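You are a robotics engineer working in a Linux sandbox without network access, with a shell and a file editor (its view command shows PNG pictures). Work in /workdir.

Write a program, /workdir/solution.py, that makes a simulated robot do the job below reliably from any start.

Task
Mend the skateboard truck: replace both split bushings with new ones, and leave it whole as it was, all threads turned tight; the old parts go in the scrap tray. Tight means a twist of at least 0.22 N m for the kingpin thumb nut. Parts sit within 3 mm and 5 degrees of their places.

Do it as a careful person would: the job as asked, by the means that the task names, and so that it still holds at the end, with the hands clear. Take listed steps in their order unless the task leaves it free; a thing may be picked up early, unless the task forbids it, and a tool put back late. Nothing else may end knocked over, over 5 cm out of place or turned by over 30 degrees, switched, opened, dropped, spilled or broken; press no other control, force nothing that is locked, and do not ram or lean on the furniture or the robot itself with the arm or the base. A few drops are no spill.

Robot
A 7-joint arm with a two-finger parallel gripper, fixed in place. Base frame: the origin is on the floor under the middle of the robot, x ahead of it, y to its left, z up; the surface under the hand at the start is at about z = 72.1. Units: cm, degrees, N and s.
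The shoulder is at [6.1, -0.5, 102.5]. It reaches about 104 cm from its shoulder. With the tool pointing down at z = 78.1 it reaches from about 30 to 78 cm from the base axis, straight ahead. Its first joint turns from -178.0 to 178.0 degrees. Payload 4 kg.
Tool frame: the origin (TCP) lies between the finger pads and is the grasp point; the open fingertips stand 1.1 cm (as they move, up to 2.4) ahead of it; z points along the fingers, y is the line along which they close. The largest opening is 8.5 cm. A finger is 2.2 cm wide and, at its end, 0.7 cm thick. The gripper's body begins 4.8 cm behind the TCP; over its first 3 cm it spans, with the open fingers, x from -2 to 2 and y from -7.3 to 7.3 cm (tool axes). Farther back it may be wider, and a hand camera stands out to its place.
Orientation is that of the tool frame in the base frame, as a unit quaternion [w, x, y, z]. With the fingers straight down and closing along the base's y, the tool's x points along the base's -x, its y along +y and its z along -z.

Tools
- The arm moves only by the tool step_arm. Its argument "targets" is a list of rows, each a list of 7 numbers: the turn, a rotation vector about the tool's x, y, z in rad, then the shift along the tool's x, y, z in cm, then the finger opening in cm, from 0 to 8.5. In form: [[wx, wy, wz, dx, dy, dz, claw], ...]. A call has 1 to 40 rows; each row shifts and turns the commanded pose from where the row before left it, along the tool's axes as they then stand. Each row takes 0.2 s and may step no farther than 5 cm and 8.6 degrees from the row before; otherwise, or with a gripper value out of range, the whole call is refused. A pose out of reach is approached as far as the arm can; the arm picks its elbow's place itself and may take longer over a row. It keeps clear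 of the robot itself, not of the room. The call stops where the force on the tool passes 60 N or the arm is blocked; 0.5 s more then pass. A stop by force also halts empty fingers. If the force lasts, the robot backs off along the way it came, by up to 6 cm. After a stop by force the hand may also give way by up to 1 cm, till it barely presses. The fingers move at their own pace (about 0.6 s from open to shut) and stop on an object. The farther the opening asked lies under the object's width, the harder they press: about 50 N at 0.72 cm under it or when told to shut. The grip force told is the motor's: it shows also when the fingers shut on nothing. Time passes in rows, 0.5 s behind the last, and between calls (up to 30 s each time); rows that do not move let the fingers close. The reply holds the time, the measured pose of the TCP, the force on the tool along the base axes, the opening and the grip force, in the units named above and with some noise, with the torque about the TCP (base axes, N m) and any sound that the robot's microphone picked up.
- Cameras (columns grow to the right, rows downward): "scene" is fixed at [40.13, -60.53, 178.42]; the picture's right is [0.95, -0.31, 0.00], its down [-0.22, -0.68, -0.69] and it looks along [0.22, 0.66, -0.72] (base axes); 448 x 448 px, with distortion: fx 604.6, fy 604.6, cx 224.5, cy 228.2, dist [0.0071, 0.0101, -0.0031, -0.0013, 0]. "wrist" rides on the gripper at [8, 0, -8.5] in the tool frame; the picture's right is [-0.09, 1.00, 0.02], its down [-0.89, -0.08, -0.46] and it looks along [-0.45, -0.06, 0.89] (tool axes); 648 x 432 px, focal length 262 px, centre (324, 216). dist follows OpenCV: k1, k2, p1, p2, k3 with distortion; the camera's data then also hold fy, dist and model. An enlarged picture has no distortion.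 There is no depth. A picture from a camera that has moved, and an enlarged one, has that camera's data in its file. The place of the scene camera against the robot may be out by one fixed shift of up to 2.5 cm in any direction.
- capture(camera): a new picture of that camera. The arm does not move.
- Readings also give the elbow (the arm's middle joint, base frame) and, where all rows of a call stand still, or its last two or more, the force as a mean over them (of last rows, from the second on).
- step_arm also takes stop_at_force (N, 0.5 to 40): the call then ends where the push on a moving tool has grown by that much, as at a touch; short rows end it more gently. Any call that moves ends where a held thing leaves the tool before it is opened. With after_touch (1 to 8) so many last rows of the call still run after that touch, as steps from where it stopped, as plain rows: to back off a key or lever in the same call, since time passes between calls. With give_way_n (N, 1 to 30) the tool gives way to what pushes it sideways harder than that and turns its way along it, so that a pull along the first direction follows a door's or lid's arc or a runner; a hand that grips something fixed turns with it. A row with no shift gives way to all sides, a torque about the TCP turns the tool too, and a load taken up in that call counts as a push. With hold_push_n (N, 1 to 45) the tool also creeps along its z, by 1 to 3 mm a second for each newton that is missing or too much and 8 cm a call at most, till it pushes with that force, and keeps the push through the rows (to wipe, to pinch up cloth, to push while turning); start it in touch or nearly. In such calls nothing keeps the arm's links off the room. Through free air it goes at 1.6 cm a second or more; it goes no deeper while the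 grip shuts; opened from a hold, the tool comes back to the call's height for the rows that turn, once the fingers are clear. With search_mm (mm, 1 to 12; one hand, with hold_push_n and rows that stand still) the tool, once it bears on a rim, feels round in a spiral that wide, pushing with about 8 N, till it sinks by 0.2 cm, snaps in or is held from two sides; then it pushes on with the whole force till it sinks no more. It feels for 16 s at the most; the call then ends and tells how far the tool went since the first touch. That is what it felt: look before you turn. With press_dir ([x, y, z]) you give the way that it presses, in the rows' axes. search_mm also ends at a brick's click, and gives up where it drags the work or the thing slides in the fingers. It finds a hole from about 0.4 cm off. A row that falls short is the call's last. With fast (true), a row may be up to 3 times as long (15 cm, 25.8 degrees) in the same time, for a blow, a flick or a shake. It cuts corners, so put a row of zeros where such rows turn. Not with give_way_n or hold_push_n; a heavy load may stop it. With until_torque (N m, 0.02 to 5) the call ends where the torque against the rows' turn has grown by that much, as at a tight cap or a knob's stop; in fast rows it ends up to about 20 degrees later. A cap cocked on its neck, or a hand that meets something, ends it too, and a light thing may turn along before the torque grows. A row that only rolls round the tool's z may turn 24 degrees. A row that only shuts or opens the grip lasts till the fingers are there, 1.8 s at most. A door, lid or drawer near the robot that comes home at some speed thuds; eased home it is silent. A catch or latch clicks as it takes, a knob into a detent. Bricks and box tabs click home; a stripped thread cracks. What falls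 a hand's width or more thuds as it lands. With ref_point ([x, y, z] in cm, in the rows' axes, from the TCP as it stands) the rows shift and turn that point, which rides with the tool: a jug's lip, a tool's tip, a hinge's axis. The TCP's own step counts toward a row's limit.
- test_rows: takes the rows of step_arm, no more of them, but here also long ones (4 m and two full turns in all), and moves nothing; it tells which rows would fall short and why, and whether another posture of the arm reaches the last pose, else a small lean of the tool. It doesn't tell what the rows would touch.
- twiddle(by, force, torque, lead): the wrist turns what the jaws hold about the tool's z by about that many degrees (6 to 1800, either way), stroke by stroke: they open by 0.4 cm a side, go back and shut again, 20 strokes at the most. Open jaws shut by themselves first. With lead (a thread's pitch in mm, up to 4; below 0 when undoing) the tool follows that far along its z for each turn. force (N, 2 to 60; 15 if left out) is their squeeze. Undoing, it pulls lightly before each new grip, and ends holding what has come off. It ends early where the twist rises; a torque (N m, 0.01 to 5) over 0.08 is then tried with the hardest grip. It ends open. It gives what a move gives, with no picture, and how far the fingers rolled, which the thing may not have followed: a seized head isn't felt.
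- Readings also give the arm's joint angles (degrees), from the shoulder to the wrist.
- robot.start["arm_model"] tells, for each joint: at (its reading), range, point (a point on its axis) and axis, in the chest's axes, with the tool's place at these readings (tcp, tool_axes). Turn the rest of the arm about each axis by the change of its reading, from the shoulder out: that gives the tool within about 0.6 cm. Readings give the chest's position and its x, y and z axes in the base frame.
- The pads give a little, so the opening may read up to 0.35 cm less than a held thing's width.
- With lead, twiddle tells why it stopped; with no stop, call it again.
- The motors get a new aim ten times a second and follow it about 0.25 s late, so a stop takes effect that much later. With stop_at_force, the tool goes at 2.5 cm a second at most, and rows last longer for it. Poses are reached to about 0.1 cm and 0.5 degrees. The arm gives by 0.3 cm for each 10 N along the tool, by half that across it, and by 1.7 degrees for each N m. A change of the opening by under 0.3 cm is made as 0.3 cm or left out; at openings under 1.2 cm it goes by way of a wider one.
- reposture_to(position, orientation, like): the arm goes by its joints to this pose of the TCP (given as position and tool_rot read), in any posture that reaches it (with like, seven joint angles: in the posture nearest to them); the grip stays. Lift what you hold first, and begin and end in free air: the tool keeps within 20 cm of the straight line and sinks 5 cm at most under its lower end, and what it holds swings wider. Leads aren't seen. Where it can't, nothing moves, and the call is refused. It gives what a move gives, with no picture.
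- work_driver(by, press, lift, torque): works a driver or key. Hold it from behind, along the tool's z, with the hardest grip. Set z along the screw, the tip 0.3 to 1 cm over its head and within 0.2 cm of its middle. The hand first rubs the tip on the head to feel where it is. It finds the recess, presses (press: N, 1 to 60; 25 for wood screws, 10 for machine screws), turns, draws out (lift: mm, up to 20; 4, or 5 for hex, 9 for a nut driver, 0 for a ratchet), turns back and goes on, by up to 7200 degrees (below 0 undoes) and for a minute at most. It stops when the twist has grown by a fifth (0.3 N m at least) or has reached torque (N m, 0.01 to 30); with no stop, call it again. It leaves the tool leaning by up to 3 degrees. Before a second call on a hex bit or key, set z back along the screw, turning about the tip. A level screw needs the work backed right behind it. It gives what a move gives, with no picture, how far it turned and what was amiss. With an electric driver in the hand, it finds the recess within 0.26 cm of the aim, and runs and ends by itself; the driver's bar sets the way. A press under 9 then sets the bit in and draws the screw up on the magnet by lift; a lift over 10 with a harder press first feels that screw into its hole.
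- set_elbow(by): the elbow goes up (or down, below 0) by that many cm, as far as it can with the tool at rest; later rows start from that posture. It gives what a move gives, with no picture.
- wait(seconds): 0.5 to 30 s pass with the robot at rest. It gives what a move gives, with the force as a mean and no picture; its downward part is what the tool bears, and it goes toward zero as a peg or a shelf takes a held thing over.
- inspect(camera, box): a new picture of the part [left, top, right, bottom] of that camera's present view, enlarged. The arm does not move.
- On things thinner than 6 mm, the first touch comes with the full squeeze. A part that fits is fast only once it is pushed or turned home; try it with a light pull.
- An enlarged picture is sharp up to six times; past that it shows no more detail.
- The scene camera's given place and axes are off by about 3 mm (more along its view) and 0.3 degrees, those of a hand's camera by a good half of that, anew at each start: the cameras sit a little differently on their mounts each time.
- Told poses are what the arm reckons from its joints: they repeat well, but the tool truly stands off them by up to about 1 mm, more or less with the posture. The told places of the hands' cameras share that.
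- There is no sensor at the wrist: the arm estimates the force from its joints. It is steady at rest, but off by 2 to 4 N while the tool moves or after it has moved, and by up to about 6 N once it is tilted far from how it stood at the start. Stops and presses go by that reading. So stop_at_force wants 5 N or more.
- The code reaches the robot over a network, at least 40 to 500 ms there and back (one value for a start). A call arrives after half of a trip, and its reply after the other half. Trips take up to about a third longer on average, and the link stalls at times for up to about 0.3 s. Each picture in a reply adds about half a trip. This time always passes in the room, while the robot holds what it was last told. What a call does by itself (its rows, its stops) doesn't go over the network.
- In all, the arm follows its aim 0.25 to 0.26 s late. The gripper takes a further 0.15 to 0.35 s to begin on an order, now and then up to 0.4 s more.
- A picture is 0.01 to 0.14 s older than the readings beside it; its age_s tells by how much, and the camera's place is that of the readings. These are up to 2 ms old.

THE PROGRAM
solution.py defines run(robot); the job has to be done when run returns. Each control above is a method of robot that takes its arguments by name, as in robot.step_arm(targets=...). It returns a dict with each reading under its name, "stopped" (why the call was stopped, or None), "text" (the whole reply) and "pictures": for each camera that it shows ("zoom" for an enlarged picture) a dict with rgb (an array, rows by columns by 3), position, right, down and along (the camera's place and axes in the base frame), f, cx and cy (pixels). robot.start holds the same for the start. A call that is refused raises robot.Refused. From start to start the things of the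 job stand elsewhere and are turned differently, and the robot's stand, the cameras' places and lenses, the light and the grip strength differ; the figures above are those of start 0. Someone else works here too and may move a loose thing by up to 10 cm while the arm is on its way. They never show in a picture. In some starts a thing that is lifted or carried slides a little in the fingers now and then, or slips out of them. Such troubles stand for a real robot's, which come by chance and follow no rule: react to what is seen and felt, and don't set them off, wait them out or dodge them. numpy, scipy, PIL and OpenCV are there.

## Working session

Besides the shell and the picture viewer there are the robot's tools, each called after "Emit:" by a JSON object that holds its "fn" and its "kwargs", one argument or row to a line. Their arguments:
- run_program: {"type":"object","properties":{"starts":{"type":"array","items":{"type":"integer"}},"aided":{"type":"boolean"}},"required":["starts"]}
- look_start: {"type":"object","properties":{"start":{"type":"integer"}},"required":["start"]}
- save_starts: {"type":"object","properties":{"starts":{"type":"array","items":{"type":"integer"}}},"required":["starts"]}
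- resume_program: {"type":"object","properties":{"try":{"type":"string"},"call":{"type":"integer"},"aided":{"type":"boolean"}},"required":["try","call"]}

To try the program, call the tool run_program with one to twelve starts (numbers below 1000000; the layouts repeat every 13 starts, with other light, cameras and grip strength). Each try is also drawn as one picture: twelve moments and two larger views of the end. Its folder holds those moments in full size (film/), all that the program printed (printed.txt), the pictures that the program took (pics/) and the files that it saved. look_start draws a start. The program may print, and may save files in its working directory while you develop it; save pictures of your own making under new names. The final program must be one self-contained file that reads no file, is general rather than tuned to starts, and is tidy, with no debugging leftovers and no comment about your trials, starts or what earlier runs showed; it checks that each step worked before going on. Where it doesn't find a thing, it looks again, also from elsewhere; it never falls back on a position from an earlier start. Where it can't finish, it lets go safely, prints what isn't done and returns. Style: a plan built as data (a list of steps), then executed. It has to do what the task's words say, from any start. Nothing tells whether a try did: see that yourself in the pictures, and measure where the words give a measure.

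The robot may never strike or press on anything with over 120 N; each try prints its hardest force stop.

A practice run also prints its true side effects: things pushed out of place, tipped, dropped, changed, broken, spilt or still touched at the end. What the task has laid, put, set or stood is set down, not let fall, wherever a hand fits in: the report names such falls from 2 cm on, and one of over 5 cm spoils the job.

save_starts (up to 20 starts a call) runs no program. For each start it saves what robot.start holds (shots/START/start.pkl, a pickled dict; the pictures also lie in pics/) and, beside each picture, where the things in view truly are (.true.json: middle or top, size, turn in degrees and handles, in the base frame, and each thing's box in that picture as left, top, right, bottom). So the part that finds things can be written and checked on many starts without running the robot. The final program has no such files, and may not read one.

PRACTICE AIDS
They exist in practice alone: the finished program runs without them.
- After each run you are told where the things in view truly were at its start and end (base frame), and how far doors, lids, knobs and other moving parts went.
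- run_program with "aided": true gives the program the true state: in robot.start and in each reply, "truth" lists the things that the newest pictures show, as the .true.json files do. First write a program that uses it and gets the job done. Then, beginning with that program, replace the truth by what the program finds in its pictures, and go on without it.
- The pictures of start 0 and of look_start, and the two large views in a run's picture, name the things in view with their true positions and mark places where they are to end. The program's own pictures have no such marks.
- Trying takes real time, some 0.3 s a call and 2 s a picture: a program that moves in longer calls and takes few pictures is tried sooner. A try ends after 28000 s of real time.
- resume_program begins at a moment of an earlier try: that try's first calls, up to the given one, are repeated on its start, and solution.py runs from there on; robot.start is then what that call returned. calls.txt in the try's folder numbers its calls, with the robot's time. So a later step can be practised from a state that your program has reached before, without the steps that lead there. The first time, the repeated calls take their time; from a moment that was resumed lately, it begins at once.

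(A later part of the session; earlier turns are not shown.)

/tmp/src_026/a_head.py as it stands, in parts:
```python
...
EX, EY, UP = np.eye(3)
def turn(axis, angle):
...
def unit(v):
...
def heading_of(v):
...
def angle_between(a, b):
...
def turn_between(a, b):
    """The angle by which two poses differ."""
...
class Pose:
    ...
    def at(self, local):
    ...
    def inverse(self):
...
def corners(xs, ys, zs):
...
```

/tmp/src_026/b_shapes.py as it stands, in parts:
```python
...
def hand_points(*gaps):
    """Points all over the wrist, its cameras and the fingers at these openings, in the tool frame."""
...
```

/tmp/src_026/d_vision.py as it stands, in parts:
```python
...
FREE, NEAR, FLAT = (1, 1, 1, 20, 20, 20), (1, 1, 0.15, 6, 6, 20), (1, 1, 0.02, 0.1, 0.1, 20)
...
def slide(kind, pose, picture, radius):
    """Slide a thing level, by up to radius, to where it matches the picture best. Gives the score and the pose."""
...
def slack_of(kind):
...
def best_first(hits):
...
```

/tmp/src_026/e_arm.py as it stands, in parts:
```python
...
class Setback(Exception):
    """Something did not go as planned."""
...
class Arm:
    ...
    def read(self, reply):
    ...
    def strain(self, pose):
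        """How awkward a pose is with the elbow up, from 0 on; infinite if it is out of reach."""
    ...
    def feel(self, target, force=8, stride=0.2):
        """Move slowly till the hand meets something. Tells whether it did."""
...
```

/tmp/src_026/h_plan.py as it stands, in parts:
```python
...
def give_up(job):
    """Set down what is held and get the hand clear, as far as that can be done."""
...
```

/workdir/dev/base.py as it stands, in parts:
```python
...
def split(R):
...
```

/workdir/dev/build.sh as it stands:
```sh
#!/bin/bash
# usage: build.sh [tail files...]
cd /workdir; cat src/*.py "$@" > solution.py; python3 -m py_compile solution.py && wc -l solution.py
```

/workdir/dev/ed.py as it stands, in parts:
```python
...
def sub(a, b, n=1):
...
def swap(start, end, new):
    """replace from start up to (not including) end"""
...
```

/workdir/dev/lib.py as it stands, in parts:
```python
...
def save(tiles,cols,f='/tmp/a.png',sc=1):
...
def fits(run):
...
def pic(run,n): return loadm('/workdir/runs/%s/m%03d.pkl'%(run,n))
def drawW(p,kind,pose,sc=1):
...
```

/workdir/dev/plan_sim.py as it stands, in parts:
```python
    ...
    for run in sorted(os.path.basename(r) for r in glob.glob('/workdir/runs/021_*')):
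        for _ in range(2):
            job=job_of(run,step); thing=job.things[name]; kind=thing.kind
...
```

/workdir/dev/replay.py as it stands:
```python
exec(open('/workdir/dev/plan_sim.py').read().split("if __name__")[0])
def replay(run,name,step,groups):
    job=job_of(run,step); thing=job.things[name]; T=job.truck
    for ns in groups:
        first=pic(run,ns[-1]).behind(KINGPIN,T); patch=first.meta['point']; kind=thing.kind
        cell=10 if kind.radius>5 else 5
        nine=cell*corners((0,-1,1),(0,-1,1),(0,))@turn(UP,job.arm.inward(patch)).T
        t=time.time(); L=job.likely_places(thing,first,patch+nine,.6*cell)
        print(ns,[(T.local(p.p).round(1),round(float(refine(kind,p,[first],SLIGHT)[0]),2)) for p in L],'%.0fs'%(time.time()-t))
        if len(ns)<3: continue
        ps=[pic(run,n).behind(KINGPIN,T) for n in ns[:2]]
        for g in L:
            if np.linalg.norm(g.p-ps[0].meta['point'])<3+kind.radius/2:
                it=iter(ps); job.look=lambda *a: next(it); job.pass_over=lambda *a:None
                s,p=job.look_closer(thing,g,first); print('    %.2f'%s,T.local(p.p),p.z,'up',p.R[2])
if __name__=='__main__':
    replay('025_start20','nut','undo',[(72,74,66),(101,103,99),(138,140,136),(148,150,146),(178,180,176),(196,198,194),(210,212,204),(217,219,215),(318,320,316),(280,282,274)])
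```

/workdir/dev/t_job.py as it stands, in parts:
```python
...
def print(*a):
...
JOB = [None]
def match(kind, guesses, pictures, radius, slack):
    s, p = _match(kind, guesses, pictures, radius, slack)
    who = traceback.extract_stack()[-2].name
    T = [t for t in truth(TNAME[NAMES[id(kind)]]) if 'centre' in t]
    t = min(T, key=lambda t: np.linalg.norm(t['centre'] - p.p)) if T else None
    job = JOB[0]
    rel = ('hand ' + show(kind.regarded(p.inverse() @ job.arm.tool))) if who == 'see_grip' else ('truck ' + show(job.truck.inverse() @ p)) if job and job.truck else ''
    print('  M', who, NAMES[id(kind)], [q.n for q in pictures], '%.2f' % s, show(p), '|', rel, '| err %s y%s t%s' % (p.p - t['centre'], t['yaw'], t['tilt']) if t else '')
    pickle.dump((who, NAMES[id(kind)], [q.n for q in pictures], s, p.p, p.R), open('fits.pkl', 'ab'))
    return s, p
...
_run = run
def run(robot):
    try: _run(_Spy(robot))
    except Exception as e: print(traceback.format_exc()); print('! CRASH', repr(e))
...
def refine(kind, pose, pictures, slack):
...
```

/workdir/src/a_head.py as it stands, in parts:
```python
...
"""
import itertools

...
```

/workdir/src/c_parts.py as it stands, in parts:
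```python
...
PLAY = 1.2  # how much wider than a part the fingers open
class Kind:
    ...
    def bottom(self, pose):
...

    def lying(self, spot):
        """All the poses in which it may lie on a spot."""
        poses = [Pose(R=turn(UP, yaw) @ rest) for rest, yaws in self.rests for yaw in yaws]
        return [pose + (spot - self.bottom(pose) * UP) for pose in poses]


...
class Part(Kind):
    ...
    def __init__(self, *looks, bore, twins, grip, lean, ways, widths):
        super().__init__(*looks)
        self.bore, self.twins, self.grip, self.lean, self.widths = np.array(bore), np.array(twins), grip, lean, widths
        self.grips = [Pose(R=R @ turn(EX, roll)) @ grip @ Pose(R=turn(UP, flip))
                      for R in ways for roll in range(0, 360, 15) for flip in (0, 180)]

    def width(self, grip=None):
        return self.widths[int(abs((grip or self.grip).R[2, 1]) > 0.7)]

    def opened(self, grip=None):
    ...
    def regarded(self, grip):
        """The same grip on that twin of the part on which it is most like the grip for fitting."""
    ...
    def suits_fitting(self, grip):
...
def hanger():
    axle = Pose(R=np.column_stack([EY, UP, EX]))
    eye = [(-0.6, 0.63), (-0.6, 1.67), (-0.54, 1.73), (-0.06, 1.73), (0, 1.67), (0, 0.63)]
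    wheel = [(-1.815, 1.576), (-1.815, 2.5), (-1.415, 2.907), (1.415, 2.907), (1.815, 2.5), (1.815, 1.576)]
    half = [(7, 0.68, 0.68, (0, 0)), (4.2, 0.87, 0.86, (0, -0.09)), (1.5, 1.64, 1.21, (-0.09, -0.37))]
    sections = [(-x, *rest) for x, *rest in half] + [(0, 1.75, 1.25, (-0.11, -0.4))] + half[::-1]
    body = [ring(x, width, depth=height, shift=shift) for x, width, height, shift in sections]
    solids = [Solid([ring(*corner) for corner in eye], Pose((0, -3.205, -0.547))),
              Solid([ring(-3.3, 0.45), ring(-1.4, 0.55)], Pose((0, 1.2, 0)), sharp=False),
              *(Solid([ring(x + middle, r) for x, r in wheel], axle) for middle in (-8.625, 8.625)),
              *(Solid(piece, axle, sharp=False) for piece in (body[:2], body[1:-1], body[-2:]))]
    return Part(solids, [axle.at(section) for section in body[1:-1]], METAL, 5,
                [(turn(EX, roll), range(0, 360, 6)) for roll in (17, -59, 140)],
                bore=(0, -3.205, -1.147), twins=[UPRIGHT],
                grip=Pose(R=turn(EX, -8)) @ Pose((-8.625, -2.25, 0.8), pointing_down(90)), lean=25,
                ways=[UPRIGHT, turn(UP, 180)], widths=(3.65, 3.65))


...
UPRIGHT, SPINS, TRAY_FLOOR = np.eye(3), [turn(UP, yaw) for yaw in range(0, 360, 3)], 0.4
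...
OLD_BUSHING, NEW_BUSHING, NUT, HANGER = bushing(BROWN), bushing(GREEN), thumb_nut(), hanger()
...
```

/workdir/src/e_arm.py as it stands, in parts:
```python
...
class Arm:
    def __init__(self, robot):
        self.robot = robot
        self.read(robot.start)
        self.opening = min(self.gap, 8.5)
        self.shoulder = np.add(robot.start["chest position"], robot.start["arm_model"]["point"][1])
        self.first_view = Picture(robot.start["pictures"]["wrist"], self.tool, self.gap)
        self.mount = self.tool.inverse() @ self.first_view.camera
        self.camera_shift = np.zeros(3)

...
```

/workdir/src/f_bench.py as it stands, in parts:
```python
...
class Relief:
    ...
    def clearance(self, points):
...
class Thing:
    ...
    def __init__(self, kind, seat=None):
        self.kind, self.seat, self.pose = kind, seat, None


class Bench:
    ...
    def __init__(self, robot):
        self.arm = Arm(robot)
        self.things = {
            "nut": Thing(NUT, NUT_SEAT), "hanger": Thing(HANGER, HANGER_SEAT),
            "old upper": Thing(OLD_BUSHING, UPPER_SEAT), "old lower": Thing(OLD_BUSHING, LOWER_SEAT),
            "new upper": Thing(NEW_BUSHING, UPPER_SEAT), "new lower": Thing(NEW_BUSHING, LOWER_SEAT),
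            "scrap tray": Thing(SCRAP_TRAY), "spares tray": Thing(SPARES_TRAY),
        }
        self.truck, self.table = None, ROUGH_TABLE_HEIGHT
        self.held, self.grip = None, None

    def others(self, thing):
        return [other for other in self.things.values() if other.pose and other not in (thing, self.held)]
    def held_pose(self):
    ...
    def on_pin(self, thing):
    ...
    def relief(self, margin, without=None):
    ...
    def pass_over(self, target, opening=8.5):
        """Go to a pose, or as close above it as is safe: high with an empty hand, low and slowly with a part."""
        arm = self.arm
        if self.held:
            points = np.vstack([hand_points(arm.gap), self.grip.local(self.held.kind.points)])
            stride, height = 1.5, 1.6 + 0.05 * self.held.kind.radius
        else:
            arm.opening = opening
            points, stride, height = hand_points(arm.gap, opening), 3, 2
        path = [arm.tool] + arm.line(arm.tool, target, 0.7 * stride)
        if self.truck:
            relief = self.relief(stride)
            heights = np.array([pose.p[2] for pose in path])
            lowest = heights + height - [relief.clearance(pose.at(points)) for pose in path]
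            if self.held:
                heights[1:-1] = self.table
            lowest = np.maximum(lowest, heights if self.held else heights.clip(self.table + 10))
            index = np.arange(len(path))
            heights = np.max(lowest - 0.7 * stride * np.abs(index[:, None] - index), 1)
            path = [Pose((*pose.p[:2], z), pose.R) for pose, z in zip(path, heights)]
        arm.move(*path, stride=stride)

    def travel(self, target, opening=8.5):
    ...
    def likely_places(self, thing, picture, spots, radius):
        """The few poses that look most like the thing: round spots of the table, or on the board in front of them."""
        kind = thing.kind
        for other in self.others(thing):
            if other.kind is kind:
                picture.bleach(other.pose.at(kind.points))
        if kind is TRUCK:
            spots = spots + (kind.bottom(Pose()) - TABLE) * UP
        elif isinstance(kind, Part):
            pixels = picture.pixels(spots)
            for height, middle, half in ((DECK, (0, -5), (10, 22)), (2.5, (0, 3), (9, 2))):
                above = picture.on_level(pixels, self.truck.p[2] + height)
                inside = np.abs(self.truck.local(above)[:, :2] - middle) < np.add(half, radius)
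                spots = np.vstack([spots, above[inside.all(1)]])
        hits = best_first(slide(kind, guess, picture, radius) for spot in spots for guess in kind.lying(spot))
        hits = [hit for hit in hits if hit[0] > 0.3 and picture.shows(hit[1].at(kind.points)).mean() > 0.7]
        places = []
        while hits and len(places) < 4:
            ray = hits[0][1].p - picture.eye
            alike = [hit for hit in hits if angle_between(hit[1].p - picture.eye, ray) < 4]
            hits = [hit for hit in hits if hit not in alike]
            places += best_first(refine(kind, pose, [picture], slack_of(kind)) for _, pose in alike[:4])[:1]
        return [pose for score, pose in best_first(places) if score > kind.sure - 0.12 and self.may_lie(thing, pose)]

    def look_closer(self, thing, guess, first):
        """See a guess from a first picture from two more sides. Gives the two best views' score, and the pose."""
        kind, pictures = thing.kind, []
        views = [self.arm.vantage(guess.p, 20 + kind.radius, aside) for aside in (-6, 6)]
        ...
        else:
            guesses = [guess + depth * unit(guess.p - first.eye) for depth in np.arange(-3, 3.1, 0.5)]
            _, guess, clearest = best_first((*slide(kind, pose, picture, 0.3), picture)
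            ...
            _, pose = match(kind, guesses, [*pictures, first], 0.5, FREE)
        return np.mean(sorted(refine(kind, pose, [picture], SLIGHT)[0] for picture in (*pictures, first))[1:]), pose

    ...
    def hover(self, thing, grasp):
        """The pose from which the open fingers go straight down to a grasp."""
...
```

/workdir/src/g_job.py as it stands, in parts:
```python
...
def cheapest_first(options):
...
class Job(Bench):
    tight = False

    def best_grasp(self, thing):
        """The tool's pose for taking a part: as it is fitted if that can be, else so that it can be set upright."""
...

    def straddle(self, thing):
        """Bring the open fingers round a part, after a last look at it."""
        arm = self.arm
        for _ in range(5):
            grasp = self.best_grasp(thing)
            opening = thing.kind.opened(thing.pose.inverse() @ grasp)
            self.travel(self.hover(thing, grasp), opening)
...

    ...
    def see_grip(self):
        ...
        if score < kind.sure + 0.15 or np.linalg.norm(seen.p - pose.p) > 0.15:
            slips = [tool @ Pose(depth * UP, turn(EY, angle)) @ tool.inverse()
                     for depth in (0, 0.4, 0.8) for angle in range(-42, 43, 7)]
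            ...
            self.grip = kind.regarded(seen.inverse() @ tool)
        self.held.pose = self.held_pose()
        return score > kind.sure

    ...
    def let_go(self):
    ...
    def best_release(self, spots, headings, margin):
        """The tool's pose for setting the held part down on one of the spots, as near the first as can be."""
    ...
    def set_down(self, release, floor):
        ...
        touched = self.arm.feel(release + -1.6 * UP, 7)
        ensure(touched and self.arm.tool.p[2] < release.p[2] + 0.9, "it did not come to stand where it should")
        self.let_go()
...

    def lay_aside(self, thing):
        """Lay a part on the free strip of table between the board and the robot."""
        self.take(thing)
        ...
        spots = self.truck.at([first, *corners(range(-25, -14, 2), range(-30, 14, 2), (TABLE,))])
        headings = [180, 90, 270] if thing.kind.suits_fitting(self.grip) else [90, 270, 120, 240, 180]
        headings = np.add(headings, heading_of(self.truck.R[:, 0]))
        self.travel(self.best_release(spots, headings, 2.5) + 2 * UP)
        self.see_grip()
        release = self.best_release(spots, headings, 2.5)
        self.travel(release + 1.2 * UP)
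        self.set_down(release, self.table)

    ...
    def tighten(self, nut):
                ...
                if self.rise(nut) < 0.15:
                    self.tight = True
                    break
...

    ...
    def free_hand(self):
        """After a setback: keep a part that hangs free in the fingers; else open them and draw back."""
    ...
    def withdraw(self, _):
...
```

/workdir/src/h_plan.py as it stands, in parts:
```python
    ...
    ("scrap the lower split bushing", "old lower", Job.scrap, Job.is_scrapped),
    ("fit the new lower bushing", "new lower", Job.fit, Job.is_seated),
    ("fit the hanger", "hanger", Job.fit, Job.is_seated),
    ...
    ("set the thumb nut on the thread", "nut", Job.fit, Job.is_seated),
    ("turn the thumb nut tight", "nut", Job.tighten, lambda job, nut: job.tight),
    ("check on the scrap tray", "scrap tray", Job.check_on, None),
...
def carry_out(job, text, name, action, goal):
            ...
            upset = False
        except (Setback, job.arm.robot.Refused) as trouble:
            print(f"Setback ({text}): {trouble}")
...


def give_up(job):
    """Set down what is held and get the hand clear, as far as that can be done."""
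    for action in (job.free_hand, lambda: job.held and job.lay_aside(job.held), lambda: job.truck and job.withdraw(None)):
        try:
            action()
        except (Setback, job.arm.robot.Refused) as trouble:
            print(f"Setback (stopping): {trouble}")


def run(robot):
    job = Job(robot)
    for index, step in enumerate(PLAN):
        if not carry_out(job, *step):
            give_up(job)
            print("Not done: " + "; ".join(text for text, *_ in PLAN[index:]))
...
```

```bash
cd /workdir && grep -n -B7 -A3 "hand's way" runs/025_start23/log.txt | cut -c1-210 | head -40; grep -n -A8 "L HANGER 399\|L HANGER 431" runs/025_start15/log.txt | grep " M " | cut -c1-200
```

```text
411-  M glimpse NUT [388] 0.81 [ 54.75 -16.25  73.81] yaw 46.0 z [ 0.3 -0.3 57.3] | truck [-20.03 -22.96  -7.3 ] yaw 39.7 z [ 0.3 -0.3 57.3] | err [0.05 0.05 0.01] y100.0 t0
412-   .389 r16 t1140 [56.89 -4.56 78.07] J7 13 [-20.2  -2.2] F [-1.2, -1.2, -4.1] gap 3.6 37.4  
413-   .390 r2{'stop_at_force': 12} t1142 [56.94 -4.63 77.96] J7 12 [-20.5  -2.4] F [-1.7, 0.3, 1.3] gap 3.6 37.9  
414-  M see_grip HANGER [391] 0.13 [53.27  3.92 78.07] yaw -84.4 z [-39.2  -2.3 -41.7] | hand [ 8.87 -1.92 -2.09] yaw -89.9 z [  2.2 -21.6  53. ] | err [-0.93  0.22  2.77] y6.0 t146
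415-  M see_grip HANGER [391] 0.33 [54.66  2.82 76.66] yaw -82.8 z [-35.8  -6.  -44.3] | hand [ 7.71 -0.37 -1.66] yaw -89.8 z [ -2.  -17.8  54.4] | err [ 0.46 -0.88  1.36] y6.0 t146
416-   .392 r3 t1145 [56.73 -4.67 77.96] J7 12 [-20.5  -2.5] F [-0.1, -0.4, 0.3] gap 3.6 37.3  
417-   .393 r3{'stop_at_force': 12} t1146 [56.82 -4.64 77.91] J7 12 [-21.2  -2.5] F [-1.3, 0.1, -3.2] gap 3.6 37.2 stopped in row 3: the force on the tool changed by as much as was asked; the commanded pose now
418:Setback (fit the hanger): something was in the hand's way
419-   .394 r7{'stop_at_force': 20} t1149 [56.88 -4.59 78.88] J7 12 [-21.   -2.6] F [0.0, -0.1, -5.4] gap 3.6 37.6  
420-  M see_grip HANGER [395] 0.14 [53.12  3.98 78.94] yaw -84.8 z [-38.1  -3.7 -42.6] | hand [ 8.87 -2.29 -1.91] yaw -91.1 z [  0.4 -19.8  53.7] | err [-1.08  0.28  2.74] y6.0 t145
421-  M see_grip HANGER [395] 0.33 [54.22  3.   77.26] yaw -84.1 z [-33.2  -4.5 -46.5] | hand [ 7.86 -0.67 -2.26] yaw -90.7 z [ -0.7 -13.9  55.6] | err [ 0.02 -0.7   1.06] y6.0 t145
--
423-  M glimpse NUT [397] 0.80 [ 54.73 -16.23  73.81] yaw 46.0 z [ 0.5 -0.3 57.3] | truck [-20.05 -22.95  -7.3 ] yaw 39.7 z [ 0.4 -0.3 57.3] | err [0.03 0.07 0.01] y100.0 t0
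424-   .398 r16 t1160 [56.8  -4.59 78.12] J7 12 [-20.2  -2. ] F [-0.4, -2.0, -4.1] gap 3.6 37.4  
425-   .399 r2{'stop_at_force': 12} t1161 [56.94 -4.6  77.92] J7 12 [-20.8  -2.6] F [-0.8, -0.4, 1.5] gap 3.6 37.0  
426-  M see_grip HANGER [400] 0.14 [54.22  3.35 77.96] yaw -81.7 z [-41.   -5.6 -39.6] | hand [ 8.26 -1.06 -1.14] yaw -87.7 z [  0. -24.  52.] | err [-0.08 -0.45  2.66] y6.0 t145
427-  M see_grip HANGER [400] 0.33 [54.67  2.87 76.66] yaw -82.9 z [-36.4  -5.9 -43.9] | hand [ 7.73 -0.36 -1.63] yaw -89.8 z [ -1.6 -18.2  54.3] | err [ 0.37 -0.93  1.36] y6.0 t145
428-   .401 r3 t1165 [56.75 -4.66 77.97] J7 12 [-20.4  -2.3] F [-0.1, -1.8, 0.0] gap 3.6 37.9  
429-   .402 r3{'stop_at_force': 12} t1166 [56.95 -4.57 77.9 ] J7 12 [-20.7  -2.4] F [-0.2, -0.7, -1.5] gap 3.6 37.7 stopped in row 3: the force on the tool changed by as much as was asked; the commanded pose no
430:Setback (fit the hanger): something was in the hand's way
431-   .403 r7{'stop_at_force': 20} t1168 [56.97 -4.65 78.91] J7 12 [-20.7  -2.5] F [0.1, -0.6, -4.6] gap 3.6 37.6  
432-  M see_grip HANGER [404] 0.12 [53.09  3.92 78.99] yaw -85.5 z [-38.6  -3.  -42.2] | hand [ 8.85 -2.4  -2.11] yaw -91.6 z [  0.9 -20.7  53.4] | err [-1.21  0.22  2.69] y6.0 t145
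433-  M see_grip HANGER [404] 0.33 [54.19  3.   77.24] yaw -84.4 z [-32.9  -3.8 -46.8] | hand [ 7.9  -0.75 -2.45] yaw -90.8 z [ -0.2 -13.8  55.6] | err [-0.11 -0.7   0.94] y6.0 t145
--
435-  M glimpse NUT [406] 0.84 [ 54.74 -16.26  73.81] yaw 45.9 z [ 0.4 -0.3 57.3] | truck [-20.04 -22.98  -7.3 ] yaw 39.6 z [ 0.4 -0.3 57.3] | err [0.04 0.04 0.01] y100.0 t0
436-   .407 r16 t1180 [56.92 -4.59 78.01] J7 12 [-19.8  -1.9] F [-1.2, -1.2, -4.5] gap 3.6 37.5  
437-   .408 r2{'stop_at_force': 12} t1181 [56.97 -4.56 77.92] J7 12 [-20.5  -2.3] F [0.1, -0.8, 0.5] gap 3.6 37.9  
438-  M see_grip HANGER [409] 0.15 [54.33  3.39 77.94] yaw -82.0 z [-40.5  -5.8 -40.1] | hand [ 8.24 -1.08 -1.05] yaw -88.2 z [ -0.7 -23.8  52.1] | err [ 0.03 -0.41  2.64] y6.0 t145
439-  M see_grip HANGER [409] 0.33 [54.66  2.9  76.67] yaw -82.8 z [-36.7  -6.  -43.6] | hand [ 7.73 -0.37 -1.65] yaw -89.6 z [ -1.9 -18.9  54.1] | err [ 0.36 -0.9   1.37] y6.0 t145
440-   .410 r3 t1185 [56.78 -4.65 77.89] J7 12 [-20.6  -2.2] F [0.6, -0.6, -2.5] gap 3.6 38.1  
441-   .411 r3{'stop_at_force': 12} t1186 [56.93 -4.66 77.9 ] J7 12 [-20.8  -2.3] F [-0.6, -0.2, -2.4] gap 3.6 38.4 stopped in row 3: the force on the tool changed by as much as was asked; the commanded pose no
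442:Setback (fit the hanger): something was in the hand's way
443-   .412 r7{'stop_at_force': 20} t1188 [56.94 -4.69 78.89] J7 12 [-20.8  -2.4] F [-2.0, -1.4, -6.3] gap 3.6 37.3  
444-  M see_grip HANGER [413] 0.14 [53.16  3.92 78.97] yaw -84.7 z [-39.3  -3.7 -41.5] | hand [ 8.93 -2.2  -1.97] yaw -90.8 z [  0.4 -21.6  53.1] | err [-1.04  0.22  2.67] y6.0 t144
445-  M see_grip HANGER [413] 0.33 [54.17  2.92 77.27] yaw -84.9 z [-31.9  -3.1 -47.5] | hand [ 7.84 -0.85 -2.47] yaw -91.1 z [  0.2 -12.5  55.9] | err [-0.03 -0.78  0.97] y6.0 t144
424-  M look_closer HANGER [401, 403, 399] 0.25 [60.82 -4.75 73.99] yaw -101.5 z [ 47.8 -10.9  29.7] | truck [-10.54  -2.65  -5.8 ] yaw -99.2 z [48.2 -8.9 29.7] | err [ 2.42 -0.15 -1.41] y178.0 t101
428-  M look_closer HANGER [405, 407, 399] 0.23 [ 51.   -21.92  71.46] yaw -5.5 z [ 5.7 48.6 29.7] | truck [-19.64 -20.22  -8.32] yaw -3.1 z [ 3.7 48.8 29.7] | err [ -7.4  -17.32  -3.94] y178.0 t101
456-  M look_closer HANGER [435, 433, 431] 0.27 [61.06 -4.02 75.31] yaw -77.9 z [48.3  9.9 29.2] | truck [-10.33  -1.91  -4.47] yaw -75.5 z [47.8 11.9 29.2] | err [ 2.66  0.58 -0.09] y178.0 t101
460-  M look_closer HANGER [437, 439, 431] 0.18 [57.99 -3.24 82.33] yaw 95.7 z [-49.6  -6.1  28. ] | truck [-13.43  -1.27   2.55] yaw 98.1 z [-49.3  -8.1  28. ] | err [-0.41  1.36  6.93] y178.0 t101
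```

```bash
cd /workdir && grep -n -B14 "does not lie still" runs/025_start22/log.txt | cut -c1-200 | head -15
```

```text
248-   .227 r8{'stop_at_force': 12} t682 [52.97 33.47 78.46] J7 -45 [-16.8   7.1] F [-1.6, -0.5, 0.7] gap 4.84 0.0  
249-  M glimpse HANGER [228] 0.47 [50.37 25.17 74.11] yaw 66.8 z [ 29.  -12.3 -47.8] | truck [-20.98   7.98  -5.37] yaw 61.4 z [ 27.7 -15.  -47.8] | err [ 0.97 -0.33  0.41] y157.0 t146
250-   .229 r11 t686 [50.51 15.65 81.42] J7 -29 [-16.8   7.6] F [-0.9, -1.0, 0.1] gap 4.84 0.1  
251-   .230 r7{'stop_at_force': 12} t688 [50.5  15.75 78.48] J7 -28 [-16.8   7.2] F [-3.2, -0.9, 0.7] gap 4.84 0.0  
252-  M glimpse HANGER [231] 0.52 [50.28 25.19 74.14] yaw 66.8 z [ 30.6 -13.  -46.7] | truck [-21.07   8.01  -5.35] yaw 61.4 z [ 29.2 -15.8 -46.7] | err [ 0.88 -0.31  0.44] y157.0 t146
253-   .232 r11 t693 [52.77 33.5  81.32] J7 -46 [-16.1   7. ] F [-1.5, -1.5, 0.8] gap 4.84 0.1  
254-   .233 r7{'stop_at_force': 12} t695 [52.78 33.49 78.63] J7 -46 [-15.9   6.6] F [-0.4, -0.5, 0.0] gap 4.84 0.0  
255-  M glimpse HANGER [234] 0.45 [50.34 25.16 74.13] yaw 66.8 z [ 29.4 -12.5 -47.6] | truck [-21.01   7.97  -5.36] yaw 61.4 z [ 28.1 -15.2 -47.6] | err [ 0.94 -0.34  0.43] y157.0 t146
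256-   .235 r11 t700 [50.43 15.68 81.37] J7 -29 [-16.1   7.1] F [-0.8, -1.9, 0.9] gap 4.84 0.0  
257-   .236 r7{'stop_at_force': 12} t702 [50.45 15.74 78.49] J7 -28 [-16.2   7.3] F [-0.7, -1.8, 0.9] gap 4.84 0.1  
258-  M glimpse HANGER [237] 0.53 [50.27 25.18 74.14] yaw 66.8 z [ 30.7 -13.1 -46.6] | truck [-21.08   8.    -5.35] yaw 61.5 z [ 29.3 -15.9 -46.6] | err [ 0.87 -0.32  0.44] y157.0 t146
259-   .238 r11 t706 [52.74 33.55 81.34] J7 -46 [-15.8   6.7] F [-1.1, -0.7, 0.3] gap 4.84 0.0  
260-   .239 r7{'stop_at_force': 12} t708 [52.87 33.49 78.6 ] J7 -45 [-15.9   6.7] F [-0.4, -1.0, 1.3] gap 4.84 0.1  
261-  M glimpse HANGER [240] 0.47 [50.37 25.13 74.12] yaw 66.7 z [ 29.2 -12.4 -47.7] | truck [-20.98   7.94  -5.36] yaw 61.4 z [ 27.9 -15.1 -47.7] | err [ 0.97 -0.37  0.42] y157.0 t146
262:Setback (fit the hanger): it does not lie still
```

```bash
cd /workdir && cat > /tmp/h1.py <<'EOF'
exec(open('/workdir/dev/crop.py').read())
run='025_start22'
F=[f for f in fits(run) if f[1]=='HANGER']
tiles=[]
for f in F:
    if f[2][0] in (228,231): tiles.append(drawW(pic(run,f[2][0]),HANGER,f[4]))
f=[f for f in F if f[0]=='look_closer' and f[2][-1]==243][0]
tiles+=[drawW(pic(run,n),HANGER,f[4]) for n in f[2][:2]]
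save(tiles,2)
EOF
python3 /tmp/h1.py
```

```text
(no output)
```

View /tmp/a.png

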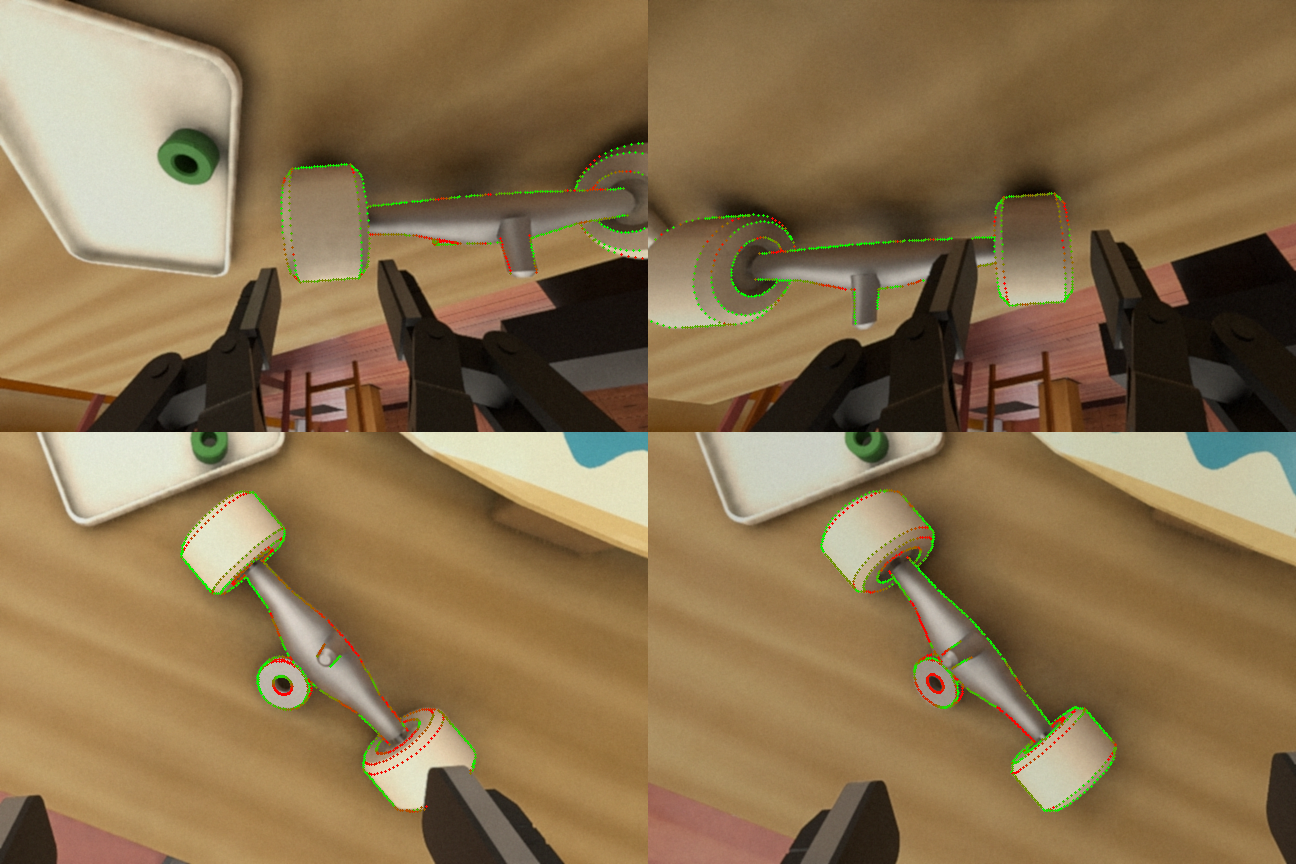

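```bash
cd /workdir && cat > /tmp/e2.py <<'EOF'
exec(open('/workdir/dev/ed.py').read())
sub('for roll in (17, -59, 140)]','for roll in (17, -59, 145)]')
# sticky grasp
swap('    def best_grasp(self, thing):','    def straddle(self, thing):','''    def grasp_cost(self, kind, grip, grasp, planned):
        """How poor a grasp is: awkward, leaning, unlike the one for fitting, or far from one already planned."""
        cost = self.arm.strain(grasp) + angle_between(grasp.z, -UP) / 30 + 2 * kind.by_faces(grip)
        if kind is not OLD_BUSHING:
            like = kind.regarded(grip)
            cost += angle_between(like.z, kind.grip.z) / 10 + turn_between(like, kind.grip) / 90
            cost += 4 * (not kind.suits_fitting(grip))
        if planned:
            cost += min(turn_between(grasp, planned) / 20 + np.linalg.norm(grasp.p - planned.p), 6)
        return cost

    def best_grasp(self, thing, planned=None):
        """The tool's pose for taking a part: as it is fitted if that can be, else so that it can be set upright."""
        kind = thing.kind
        if kind is not HANGER and self.on_pin(thing):
            rise = max(self.rise(thing), 0.65 if kind is NUT else 0)
            return self.truck @ thing.seat @ kind.grip + rise * UP
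        options, margins = [], (0.2, 0.6, 1.2)
        for grip in kind.grips:
            grasp = thing.pose @ grip
            if angle_between(grasp.z, -UP) < 65:
                cost = self.grasp_cost(kind, grip, grasp, planned)
                backs = (0.2, 0.5, 0.8, 1.1) if kind.by_faces(grip) else (0, 0.1, 0.2, 0.35, 0.5, 0.75)
                for back, aside, margin in itertools.product(backs, (0, -0.6, 0.6), margins):
                    options.append((cost + 4 * back + 5 * abs(aside) + 0.6 / margin,
                                    grasp @ Pose((aside, 0, -back)), kind.width(grip), margin))
        reliefs = {margin: self.relief(margin, without=thing) for margin in margins}
        hands = {width: hand_points(width, width + PLAY) for width in kind.widths}
        for grasp, width, margin in cheapest_first(options):
            if reliefs[margin].clearance(grasp.at(hands[width])) > 0.1:
                if self.arm.strain(self.hover(thing, grasp)) < np.inf:
                    return grasp
        raise Setback("the hand cannot get at it")

''')
sub('''        arm = self.arm
        for _ in range(5):
            grasp = self.best_grasp(thing)
            opening''','''        arm, grasp = self.arm, None
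        for _ in range(5):
            grasp = self.best_grasp(thing, grasp)
            opening''')
sub('''                continue
            grasp = self.best_grasp(thing)
''','''                continue
            grasp = self.best_grasp(thing, grasp)
''')
sub('''    def width(self, grip=None):
        return self.widths[int(abs((grip or self.grip).R[2, 1]) > 0.7)]
''','''    @staticmethod
    def by_faces(grip):
        return bool(abs(grip.R[2, 1]) > 0.7)

    def width(self, grip=None):
        return self.widths[self.by_faces(grip or self.grip)]
''')
# odd rolls, depth per hit
sub('''    def lying(self, spot):''','''    def rolled(self, pose):
        """The poses that are easily taken for this one."""
        return [pose]

    def lying(self, spot):''')
sub('''    @staticmethod
    def by_faces(grip):''','''    def rolled(self, pose):
        return [pose @ Pose(R=turn(EX, roll) @ turn(UP, flip)) for roll in range(0, 360, 15) for flip in (0, 180)]

    @staticmethod
    def by_faces(grip):''')
sub('''            places += best_first(refine(kind, pose, [picture], slack_of(kind)) for _, pose in alike[:4])[:1]
''','''            guesses = kind.rolled(alike[0][1]) + [pose for _, pose in alike[1:4]]
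            places.append(match(kind, guesses, [picture], 0.15 * kind.radius, slack_of(kind), tries=4))
''')
swap('def match(kind, guesses', None, '''def match(kind, guesses, pictures, radius, slack, tries=8):
    """The score and pose of the best fit near any of the guesses."""
    poses = [pose for _, pose in best_first(slide(kind, guess, pictures[0], radius) for guess in guesses)[:tries]]
    if len(pictures) > 1 and slack is FREE:
        poses = [triangulate(kind, pose, pictures, 1.5) for pose in poses]
    return best_first(refine(kind, pose, pictures, slack) for pose in poses)[0]
''')
sub('''def match(kind, guesses''','''def triangulate(kind, pose, pictures, reach):
    """Move a pose along its ray in the first picture, by up to reach, to where it matches the others best."""
    poses = [pose + depth * unit(pose.p - pictures[0].eye) for depth in np.linspace(-reach, reach, 13)]
    return max(poses, key=lambda pose: sum(slide(kind, pose, picture, reach / 10)[0] for picture in pictures[1:]))


def match(kind, guesses''')
swap('''            guesses = [guess + depth * unit(guess.p - first.eye)''','''        return np.mean(sorted(''','''            guess = triangulate(kind, guess, [first, *pictures], 3)
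            pictures.sort(key=lambda picture: -slide(kind, guess, picture, 0.3)[0])
            guesses = kind.rolled(guess) + [Pose(guess.p, pose.R) for pose in kind.lying(guess.p)]
            _, pose = match(kind, guesses, [*pictures, first], 0.8, FREE)
''')
# unseen grip
sub('''        self.held, self.grip = None, None
''','''        self.held, self.grip = None, None
        self.sag = 0.0  # how much lower than thought the held part may hang
''')
sub('1.6 + 0.05 * self.held.kind.radius','1.6 + 0.05 * self.held.kind.radius + self.sag')
swap('''            slips = [tool @ Pose(depth * UP''','''        self.held.pose = self.held_pose()
        return score''','''            slips = [tool @ Pose(depth * UP, turn(EY, angle)) @ tool.inverse() @ spin
                     for depth in (0, 0.4, 0.8, 1.2, 1.6) for angle in range(-42, 43, 7) for spin in spins]
            score, seen = best_first([(score, seen), match(kind, slips, [picture], 1.6, FREE)])[0]
        if score > kind.sure:
            self.grip = kind.regarded(seen.inverse() @ tool)
        self.sag = 0.0 if score > kind.sure else 2.0
''')
sub('release.p[2] + 0.9, "it did not','release.p[2] + 0.9 + self.sag, "it did not')
sub('self.best_release(spots, headings, 2.5) + 2 * UP)','self.best_release(spots, headings, 2.5) + (2 + self.sag) * UP)')
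sub('self.travel(release + 1.2 * UP)','self.travel(release + (1.2 + self.sag) * UP)')
EOF
python3 /tmp/e2.py; sed -i 's/^def match(kind, guesses, pictures, radius, slack):/def match(kind, guesses, pictures, radius, slack, **kw):/; s/s, p = _match(kind, guesses, pictures, radius, slack)/s, p = _match(kind, guesses, pictures, radius, slack, **kw)\n    if kw: return s, p/' dev/t_job.py
cat > /tmp/r1.py <<'EOF'
exec(open('/workdir/dev/replay.py').read().split("\nif __name__")[0])
if sys.argv[1]=='n': replay('025_start20','nut','undo',[(72,74,66),(101,103,99),(138,140,136),(148,150,146),(178,180,176),(196,198,194),(210,212,204),(217,219,215)])
else: replay('025_start15','hanger','fit the new lower',[(401,403,399),(415,417,413),(433,435,431)])
EOF
python3 /tmp/r1.py n > /tmp/o1 & python3 /tmp/r1.py h > /tmp/o2; wait; cat /tmp/o1 /tmp/o2
```

```text
(72, 74, 66) [(array([-15.6, -19.6,  -7. ]), 0.64)] 5s
    0.66 [-15.607 -19.665  -6.587] [-0.303 -0.953 -0.007] up [ 0.993  0.117 -0.007]
(101, 103, 99) [(array([  0.9, -23.9,  -0.9]), 0.29)] 7s
(138, 140, 136) [(array([-15.9, -19.3,  -7. ]), 0.6)] 5s
    0.67 [-15.635 -19.674  -6.633] [-0.308 -0.952 -0.004] up [ 0.996  0.088 -0.004]
(148, 150, 146) [(array([-15.7, -19.9,  -7. ]), 0.59)] 5s
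    0.68 [-15.615 -19.652  -6.569] [-0.303 -0.953 -0.008] up [ 0.99   0.139 -0.008]
(178, 180, 176) [(array([-15.8, -19.9,  -7.2]), 0.61)] 8s
    0.69 [-15.628 -19.65   -6.645] [-0.301 -0.953 -0.008] up [ 0.991  0.133 -0.008]
(196, 198, 194) [(array([-15.6, -19.9,  -7.3]), 0.61)] 4s
    0.67 [-15.639 -19.662  -6.64 ] [-0.306 -0.952 -0.005] up [ 0.993  0.118 -0.005]
(210, 212, 204) [] 5s
(217, 219, 215) [(array([  7.9, -31.8,  -6.7]), 0.48)] 5s
(401, 403, 399) [(array([-11.1,  -2.7,  -5.2]), 0.42), (array([-13. ,  -0.3,   1. ]), 0.42), (array([-19.3, -17.8,  -4.7]), 0.39), (array([-4.3,  2.5,  0.1]), 0.3)] 52s
    0.31 [-10.561  -2.623  -4.452] [ 0.88  -0.125  0.459] up [-0.037 -0.888  0.459]
    0.22 [-12.346  -0.748  -2.758] [ 0.973  0.006 -0.232] up [ 0.065 -0.97  -0.232]
(415, 417, 413) [(array([-12.7,  -2.5,  -5.3]), 0.6), (array([-19.3, -19.3,  -5.4]), 0.36), (array([-11.6,  -2.5,  -5.3]), 0.36), (array([-9.6,  1. , -5.5]), 0.34)] 18s
    0.52 [-12.889  -2.503  -5.537] [-0.986  0.044 -0.163] up [-0.007 -0.987 -0.163]
    0.47 [-12.804  -2.448  -5.258] [-0.974  0.061 -0.22 ] up [ 0.019 -0.975 -0.22 ]
    0.20 [-10.364  -0.091  -1.828] [ 0.456  0.367 -0.811] up [-0.069  0.581 -0.811]
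(433, 435, 431) [(array([-10.4,  -1.9,  -5.5]), 0.44), (array([-12.1,  -0.5,   0.5]), 0.38), (array([-11.8,  -4.3,   5.6]), 0.33)] 43s
    0.30 [-10.238  -1.834  -4.672] [0.816 0.182 0.549] up [-0.022 -0.835  0.549]
    0.27 [-13.43   -1.618  -3.404] [-0.961 -0.042  0.275] up [ 0.098 -0.957  0.275]
```

```bash
cd /workdir && cat > /tmp/e3.py <<'EOF'
exec(open('/workdir/dev/ed.py').read())
sub('[picture], 0.15 * kind.radius, slack_of','[picture], 0.25 * kind.radius, slack_of')
sub('[*pictures, first], 0.8, FREE)','[*pictures, first], 0.5 + 0.2 * kind.radius, FREE)')
swap('def give_up(job):','def run(robot):','''def give_up(job):
    """Set down what is held, aside or else right where the hand is, and get the hand clear."""
    with contextlib.suppress(*job.arm.troubles):
        job.free_hand()
    for action in (job.lay_aside, job.put_down):
        with contextlib.suppress(*job.arm.troubles):
            if job.held:
                action(job.held)
    with contextlib.suppress(*job.arm.troubles):
        if job.truck:
            job.withdraw(None)


''')
sub('except (Setback, job.arm.robot.Refused) as trouble:','except job.arm.troubles as trouble:')
sub('''        self.robot = robot
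''','''        self.robot, self.troubles = robot, (Setback, robot.Refused)
''')
sub('import itertools','import contextlib\nimport itertools')
sub('''    def lay_aside(self, thing):''','''    def put_down(self, thing):
        """Lower the held part onto whatever is under it and let go."""
        self.arm.feel(self.arm.tool + (self.table - 1 - thing.kind.bottom(self.held_pose())) * UP, 7)
        self.let_go()

    def lay_aside(self, thing):''')
EOF
python3 /tmp/e3.py; python3 /tmp/r1.py h & python3 dev/plan_sim.py hanger "fit the hanger" 2 | tail -3; wait; sed -i 's/^SALT, N_DROPS, DROP_STEPS = .*/SALT, N_DROPS, DROP_STEPS = 1, 4, [6, 7, 8, 10, 11, 12, 13, 14]/' dev/t_drop.py; dev/build.sh dev/t_log.py dev/t_job.py dev/t_drop.py
```

```text
start7 ['g48 r39@90 [-23.   8.] d58->0', 'g10 r9@90 [-23.  -2.] d16->0', 'ok'] 2s
start9 ['g18 r18@90 [-23.  -4.] d145->2', 'g17 r15@90 [-23.  -4.] d143->2', 'g17 r15@90 [-23.  -4.] d143->2', 'g17 r15@90 [-23.  -4.] d143->2', 'g17 r15@90 [-23.  -4.] d143->2', 'LOOP'] 3s
start9 ['g3 r3@90 [-23.  -4.] d145->2', 'g33 r60@120 [-23.  -0.] d52->0', 'ok'] 1s
(401, 403, 399) [(array([-11.1,  -2.7,  -5.2]), 0.42), (array([-13. ,  -0.3,   1. ]), 0.42), (array([-19.3, -17.8,  -4.7]), 0.39), (array([-4.3,  2.5,  0.1]), 0.3)] 44s
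    0.31 [-10.561  -2.623  -4.452] [ 0.88  -0.125  0.459] up [-0.037 -0.888  0.459]
    0.33 [-12.834  -1.84   -4.077] [-0.99   0.031 -0.135] up [ 0.033 -0.99  -0.135]
(415, 417, 413) [(array([-12.7,  -2.5,  -5.3]), 0.6), (array([-12.3,  -2.5,  -4.8]), 0.46), (array([-19.3, -19.3,  -5.4]), 0.36), (array([-9.6,  1. , -5.5]), 0.34)] 20s
    0.53 [-13.017  -2.46   -5.697] [-0.981  0.055 -0.187] up [ 0.039 -0.982 -0.187]
    0.51 [-13.036  -2.432  -5.811] [-0.981  0.059 -0.187] up [ 0.049 -0.981 -0.187]
    0.25 [-12.678  -1.653  -2.774] [-0.989  0.138 -0.043] up [-0.023 -0.999 -0.043]
(433, 435, 431) [(array([-11.2,  -0.6,   0.5]), 0.45), (array([-10.4,  -1.9,  -5.5]), 0.44), (array([-11.8,  -4.3,   5.6]), 0.33)] 45s
    0.32 [-12.418  -1.906  -4.027] [ 0.97  -0.06  -0.235] up [-0.058 -0.97  -0.235]
    0.30 [-10.238  -1.834  -4.672] [0.816 0.182 0.549] up [-0.022 -0.835  0.549]
1438 solution.py
```

```bash
cd /workdir && cat > /tmp/e4.py <<'EOF'
exec(open('/workdir/dev/ed.py').read())
sub('''        headings = [180, 90, 270] if thing.kind.suits_fitting(self.grip) else [90, 270, 120, 240, 180]
        headings = np.add(headings, heading_of(self.truck.R[:, 0]))
''','''        headings = [180, 90, 270]
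        if not thing.kind.suits_fitting(self.grip):
            headings = np.roll([90, 270, 120, 240, 180], -thing.regrips)
            thing.regrips += 1
        headings = np.add(headings, heading_of(self.truck.R[:, 0]))
''')
sub('''        self.kind, self.seat, self.pose = kind, seat, None
''','''        self.kind, self.seat, self.pose = kind, seat, None
        self.regrips, self.tight = 0, False
''')
sub('''    tight = False

''','')
sub('                    self.tight = True','                    nut.tight = True')
sub('lambda job, nut: job.tight','lambda job, nut: nut.tight')
sub('''"""Lay a part on the free strip of table between the board and the robot."""''','''"""Lay a part on the free table between the board and the robot; if ill held, turned anew each time."""''')
EOF
python3 /tmp/e4.py; sed -i 's/for _ in range(2):/for _ in range(int((sys.argv+[2])[4])):/' dev/plan_sim.py; python3 dev/plan_sim.py hanger "fit the hanger" 2 5 > /tmp/p1 & python3 dev/plan_sim.py hanger "fit the hanger" 1 5 > /tmp/p2; wait; for f in /tmp/p1 /tmp/p2; do awk -F"->" '{print NF-1}' $f | sort | uniq -c; grep -v "'ok'" $f | cut -c1-220; done; dev/build.sh dev/t_log.py dev/t_job.py dev/t_drop.py
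```

```text
     22 1
     17 2
     11 5
start1 ['g18 r18@90 [-23.  -4.] d145->2', 'g17 r15@120 [-23.  -4.] d143->2', 'g18 r18@120 [-23.  -4.] d145->2', 'g18 r18@-180 [-19.  -3.] d145->2', 'g18 r18@-180 [-19.  -3.] d145->2', 'LOOP'] 3s
start1 ['g17 r15@90 [-23.  -4.] d143->2', 'g17 r15@120 [-23.  -4.] d143->2', 'g18 r18@120 [-23.  -4.] d145->2', 'g18 r18@180 [-19.  -3.] d145->2', 'g18 r18@180 [-19.  -3.] d145->2', 'LOOP'] 3s
start1 ['g18 r18@90 [-23.  -4.] d145->2', 'g17 r15@120 [-23.  -4.] d143->2', 'g18 r18@120 [-23.  -4.] d145->2', 'g18 r18@180 [-19.  -3.] d145->2', 'g18 r18@180 [-19.  -3.] d145->2', 'LOOP'] 3s
start11 ['g3 r3@90 [-23.  -6.] d145->2', 'g18 r18@-90 [-23.  -6.] d145->2', 'g18 r18@120 [-23.  -4.] d145->2', 'g18 r18@180 [-19.  -3.] d145->2', 'g18 r18@180 [-19.  -3.] d145->2', 'LOOP'] 3s
start5 ['g3 r3@-90 [-23.  -4.] d145->2', 'g17 r15@120 [-23.  -4.] d143->2', 'g18 r18@120 [-23.  -4.] d145->2', 'g18 r18@180 [-19.  -3.] d145->2', 'g18 r18@180 [-19.  -3.] d145->2', 'LOOP'] 3s
start5 ['g17 r15@90 [-23.  -4.] d143->2', 'g17 r15@120 [-23.  -4.] d143->2', 'g18 r18@120 [-23.  -4.] d145->2', 'g18 r18@-180 [-19.  -3.] d145->2', 'g18 r18@-180 [-19.  -3.] d145->2', 'LOOP'] 3s
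start7 ['g18 r18@90 [-23.  -4.] d145->2', 'g17 r15@120 [-23.  -4.] d143->2', 'g18 r18@120 [-23.  -4.] d145->2', 'g18 r18@180 [-19.  -3.] d145->2', 'g18 r18@180 [-19.  -3.] d145->2', 'LOOP'] 3s
start7 ['g33 r27@90 [-23.  -4.] d139->2', 'g17 r15@120 [-23.  -4.] d143->2', 'g18 r18@120 [-23.  -4.] d145->2', 'g18 r18@180 [-19.  -3.] d145->2', 'g18 r18@180 [-19.  -3.] d145->2', 'LOOP'] 3s
start7 ['g18 r18@90 [-23.  -4.] d145->2', 'g17 r15@120 [-23.  -4.] d143->2', 'g18 r18@120 [-23.  -4.] d145->2', 'g18 r18@-180 [-19.  -3.] d145->2', 'g18 r18@-180 [-19.  -3.] d145->2', 'LOOP'] 3s
start7 ['g18 r18@90 [-23.  -4.] d145->2', 'g17 r15@120 [-23.  -4.] d143->2', 'g18 r18@120 [-23.  -4.] d145->2', 'g18 r18@-180 [-19.  -3.] d145->2', 'g18 r18@-180 [-19.  -3.] d145->2', 'LOOP'] 3s
start7 ['g13 r12@90 [-23.  -4.] d146->2', 'g12 r12@120 [-23.  -4.] d145->2', 'g17 r15@120 [-23.  -4.] d143->2', 'g18 r18@-180 [-19.  -3.] d145->2', 'g18 r18@-180 [-19.  -3.] d145->2', 'LOOP'] 3s
     11 0
     37 1
      2 3
1440 solution.py
```

```bash
cd /workdir && cat > /tmp/e5.py <<'EOF'
exec(open('/workdir/dev/ed.py').read())
sub('''        self.grips = [Pose(R=R @ turn(EX, roll)) @ grip @ Pose(R=turn(UP, flip))
                      for R in ways for roll in range(0, 360, 15) for flip in (0, 180)]
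''','''        places = np.unique(grip.p * corners((1, -1), (1, -1), (1,)), axis=0)
        self.grips = [Pose(R=R @ turn(EX, roll)) @ Pose(place, grip.R @ turn(UP, flip))
                      for R in ways for place in places for roll in range(0, 360, 15) for flip in (0, 180)]
''')
sub('ways=[UPRIGHT, turn(UP, 180)]','ways=[UPRIGHT]')
EOF
python3 /tmp/e5.py; python3 -c "
exec(open('/workdir/dev/lib.py').read()); print(len(NUT.grips),len(HANGER.grips), HANGER.grip.p)"; python3 dev/plan_sim.py hanger "fit the hanger" 2 5 > /tmp/p1 & python3 dev/plan_sim.py hanger "fit the hanger" 1 5 > /tmp/p2; wait; for f in /tmp/p1 /tmp/p2; do awk -F"->" '{print NF-1}' $f | sort | uniq -c; grep -v "'ok'" $f | cut -c1-160; done; awk 'NR%5==0' /tmp/p1
```

```text
624 192 [-8.625 -2.117  1.105]
     20 1
     20 2
      8 3
      2 5
start11 ['g17 r15@-180 [-19.  -3.] d143->2', 'g17 r15@-180 [-19.  -3.] d143->2', 'g17 r15@-180 [-19.  -3.] d143->2', 'g17 r15@-180 [-19.  -3.] d143->2', 'g17 r1
start7 ['g17 r15@-180 [-19.  -3.] d143->2', 'g17 r15@-180 [-19.  -3.] d143->2', 'g17 r15@-180 [-19.  -3.] d143->2', 'g17 r15@-180 [-19.  -3.] d143->2', 'g17 r15
     11 0
     37 1
      2 2
start1 ['g17 r15@90 [-23.  -4.] d143->2', 'g32 r30@-90 [-23.  -4.] d143->2', 'g32 r60@120 [-19.  12.] d53->0', 'ok'] 2s
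start10 ['g2 r0@90 [-23.  -4.] d143->2', 'g32 r60@120 [-21.   8.] d53->0', 'ok'] 1s
start11 ['g32 r30@90 [-23.  -4.] d143->2', 'g32 r60@-120 [-23.  -6.] d53->0', 'ok'] 2s
start12 ['g47 r60@90 [-23.   6.] d38->0', 'ok'] 1s
start2 ['g47 r60@90 [-23.   6.] d38->0', 'ok'] 1s
start3 ['g32 r51@-120 [-23. -14.] d62->0', 'g9 r9@-90 [-23.  -2.] d17->0', 'ok'] 1s
start5 ['g47 r57@90 [-23.   8.] d41->0', 'ok'] 1s
start6 ['g32 r60@90 [-23.   6.] d53->0', 'ok'] 1s
start7 ['g2 r0@90 [-23.  -4.] d143->2', 'g32 r60@-120 [-23. -14.] d53->0', 'g9 r9@180 [-19.  -3.] d17->0', 'ok'] 2s
start9 ['g17 r15@90 [-23.  -4.] d143->2', 'g32 r30@-90 [-23.  -4.] d143->2', 'g32 r60@120 [-23.   0.] d53->0', 'ok'] 2s
```

```bash
cd /workdir && dev/build.sh dev/t_log.py dev/t_job.py dev/t_drop.py && python3 -m pyflakes solution.py 2>/dev/null | grep -v redefinition | head
```

```text
1441 solution.py
```

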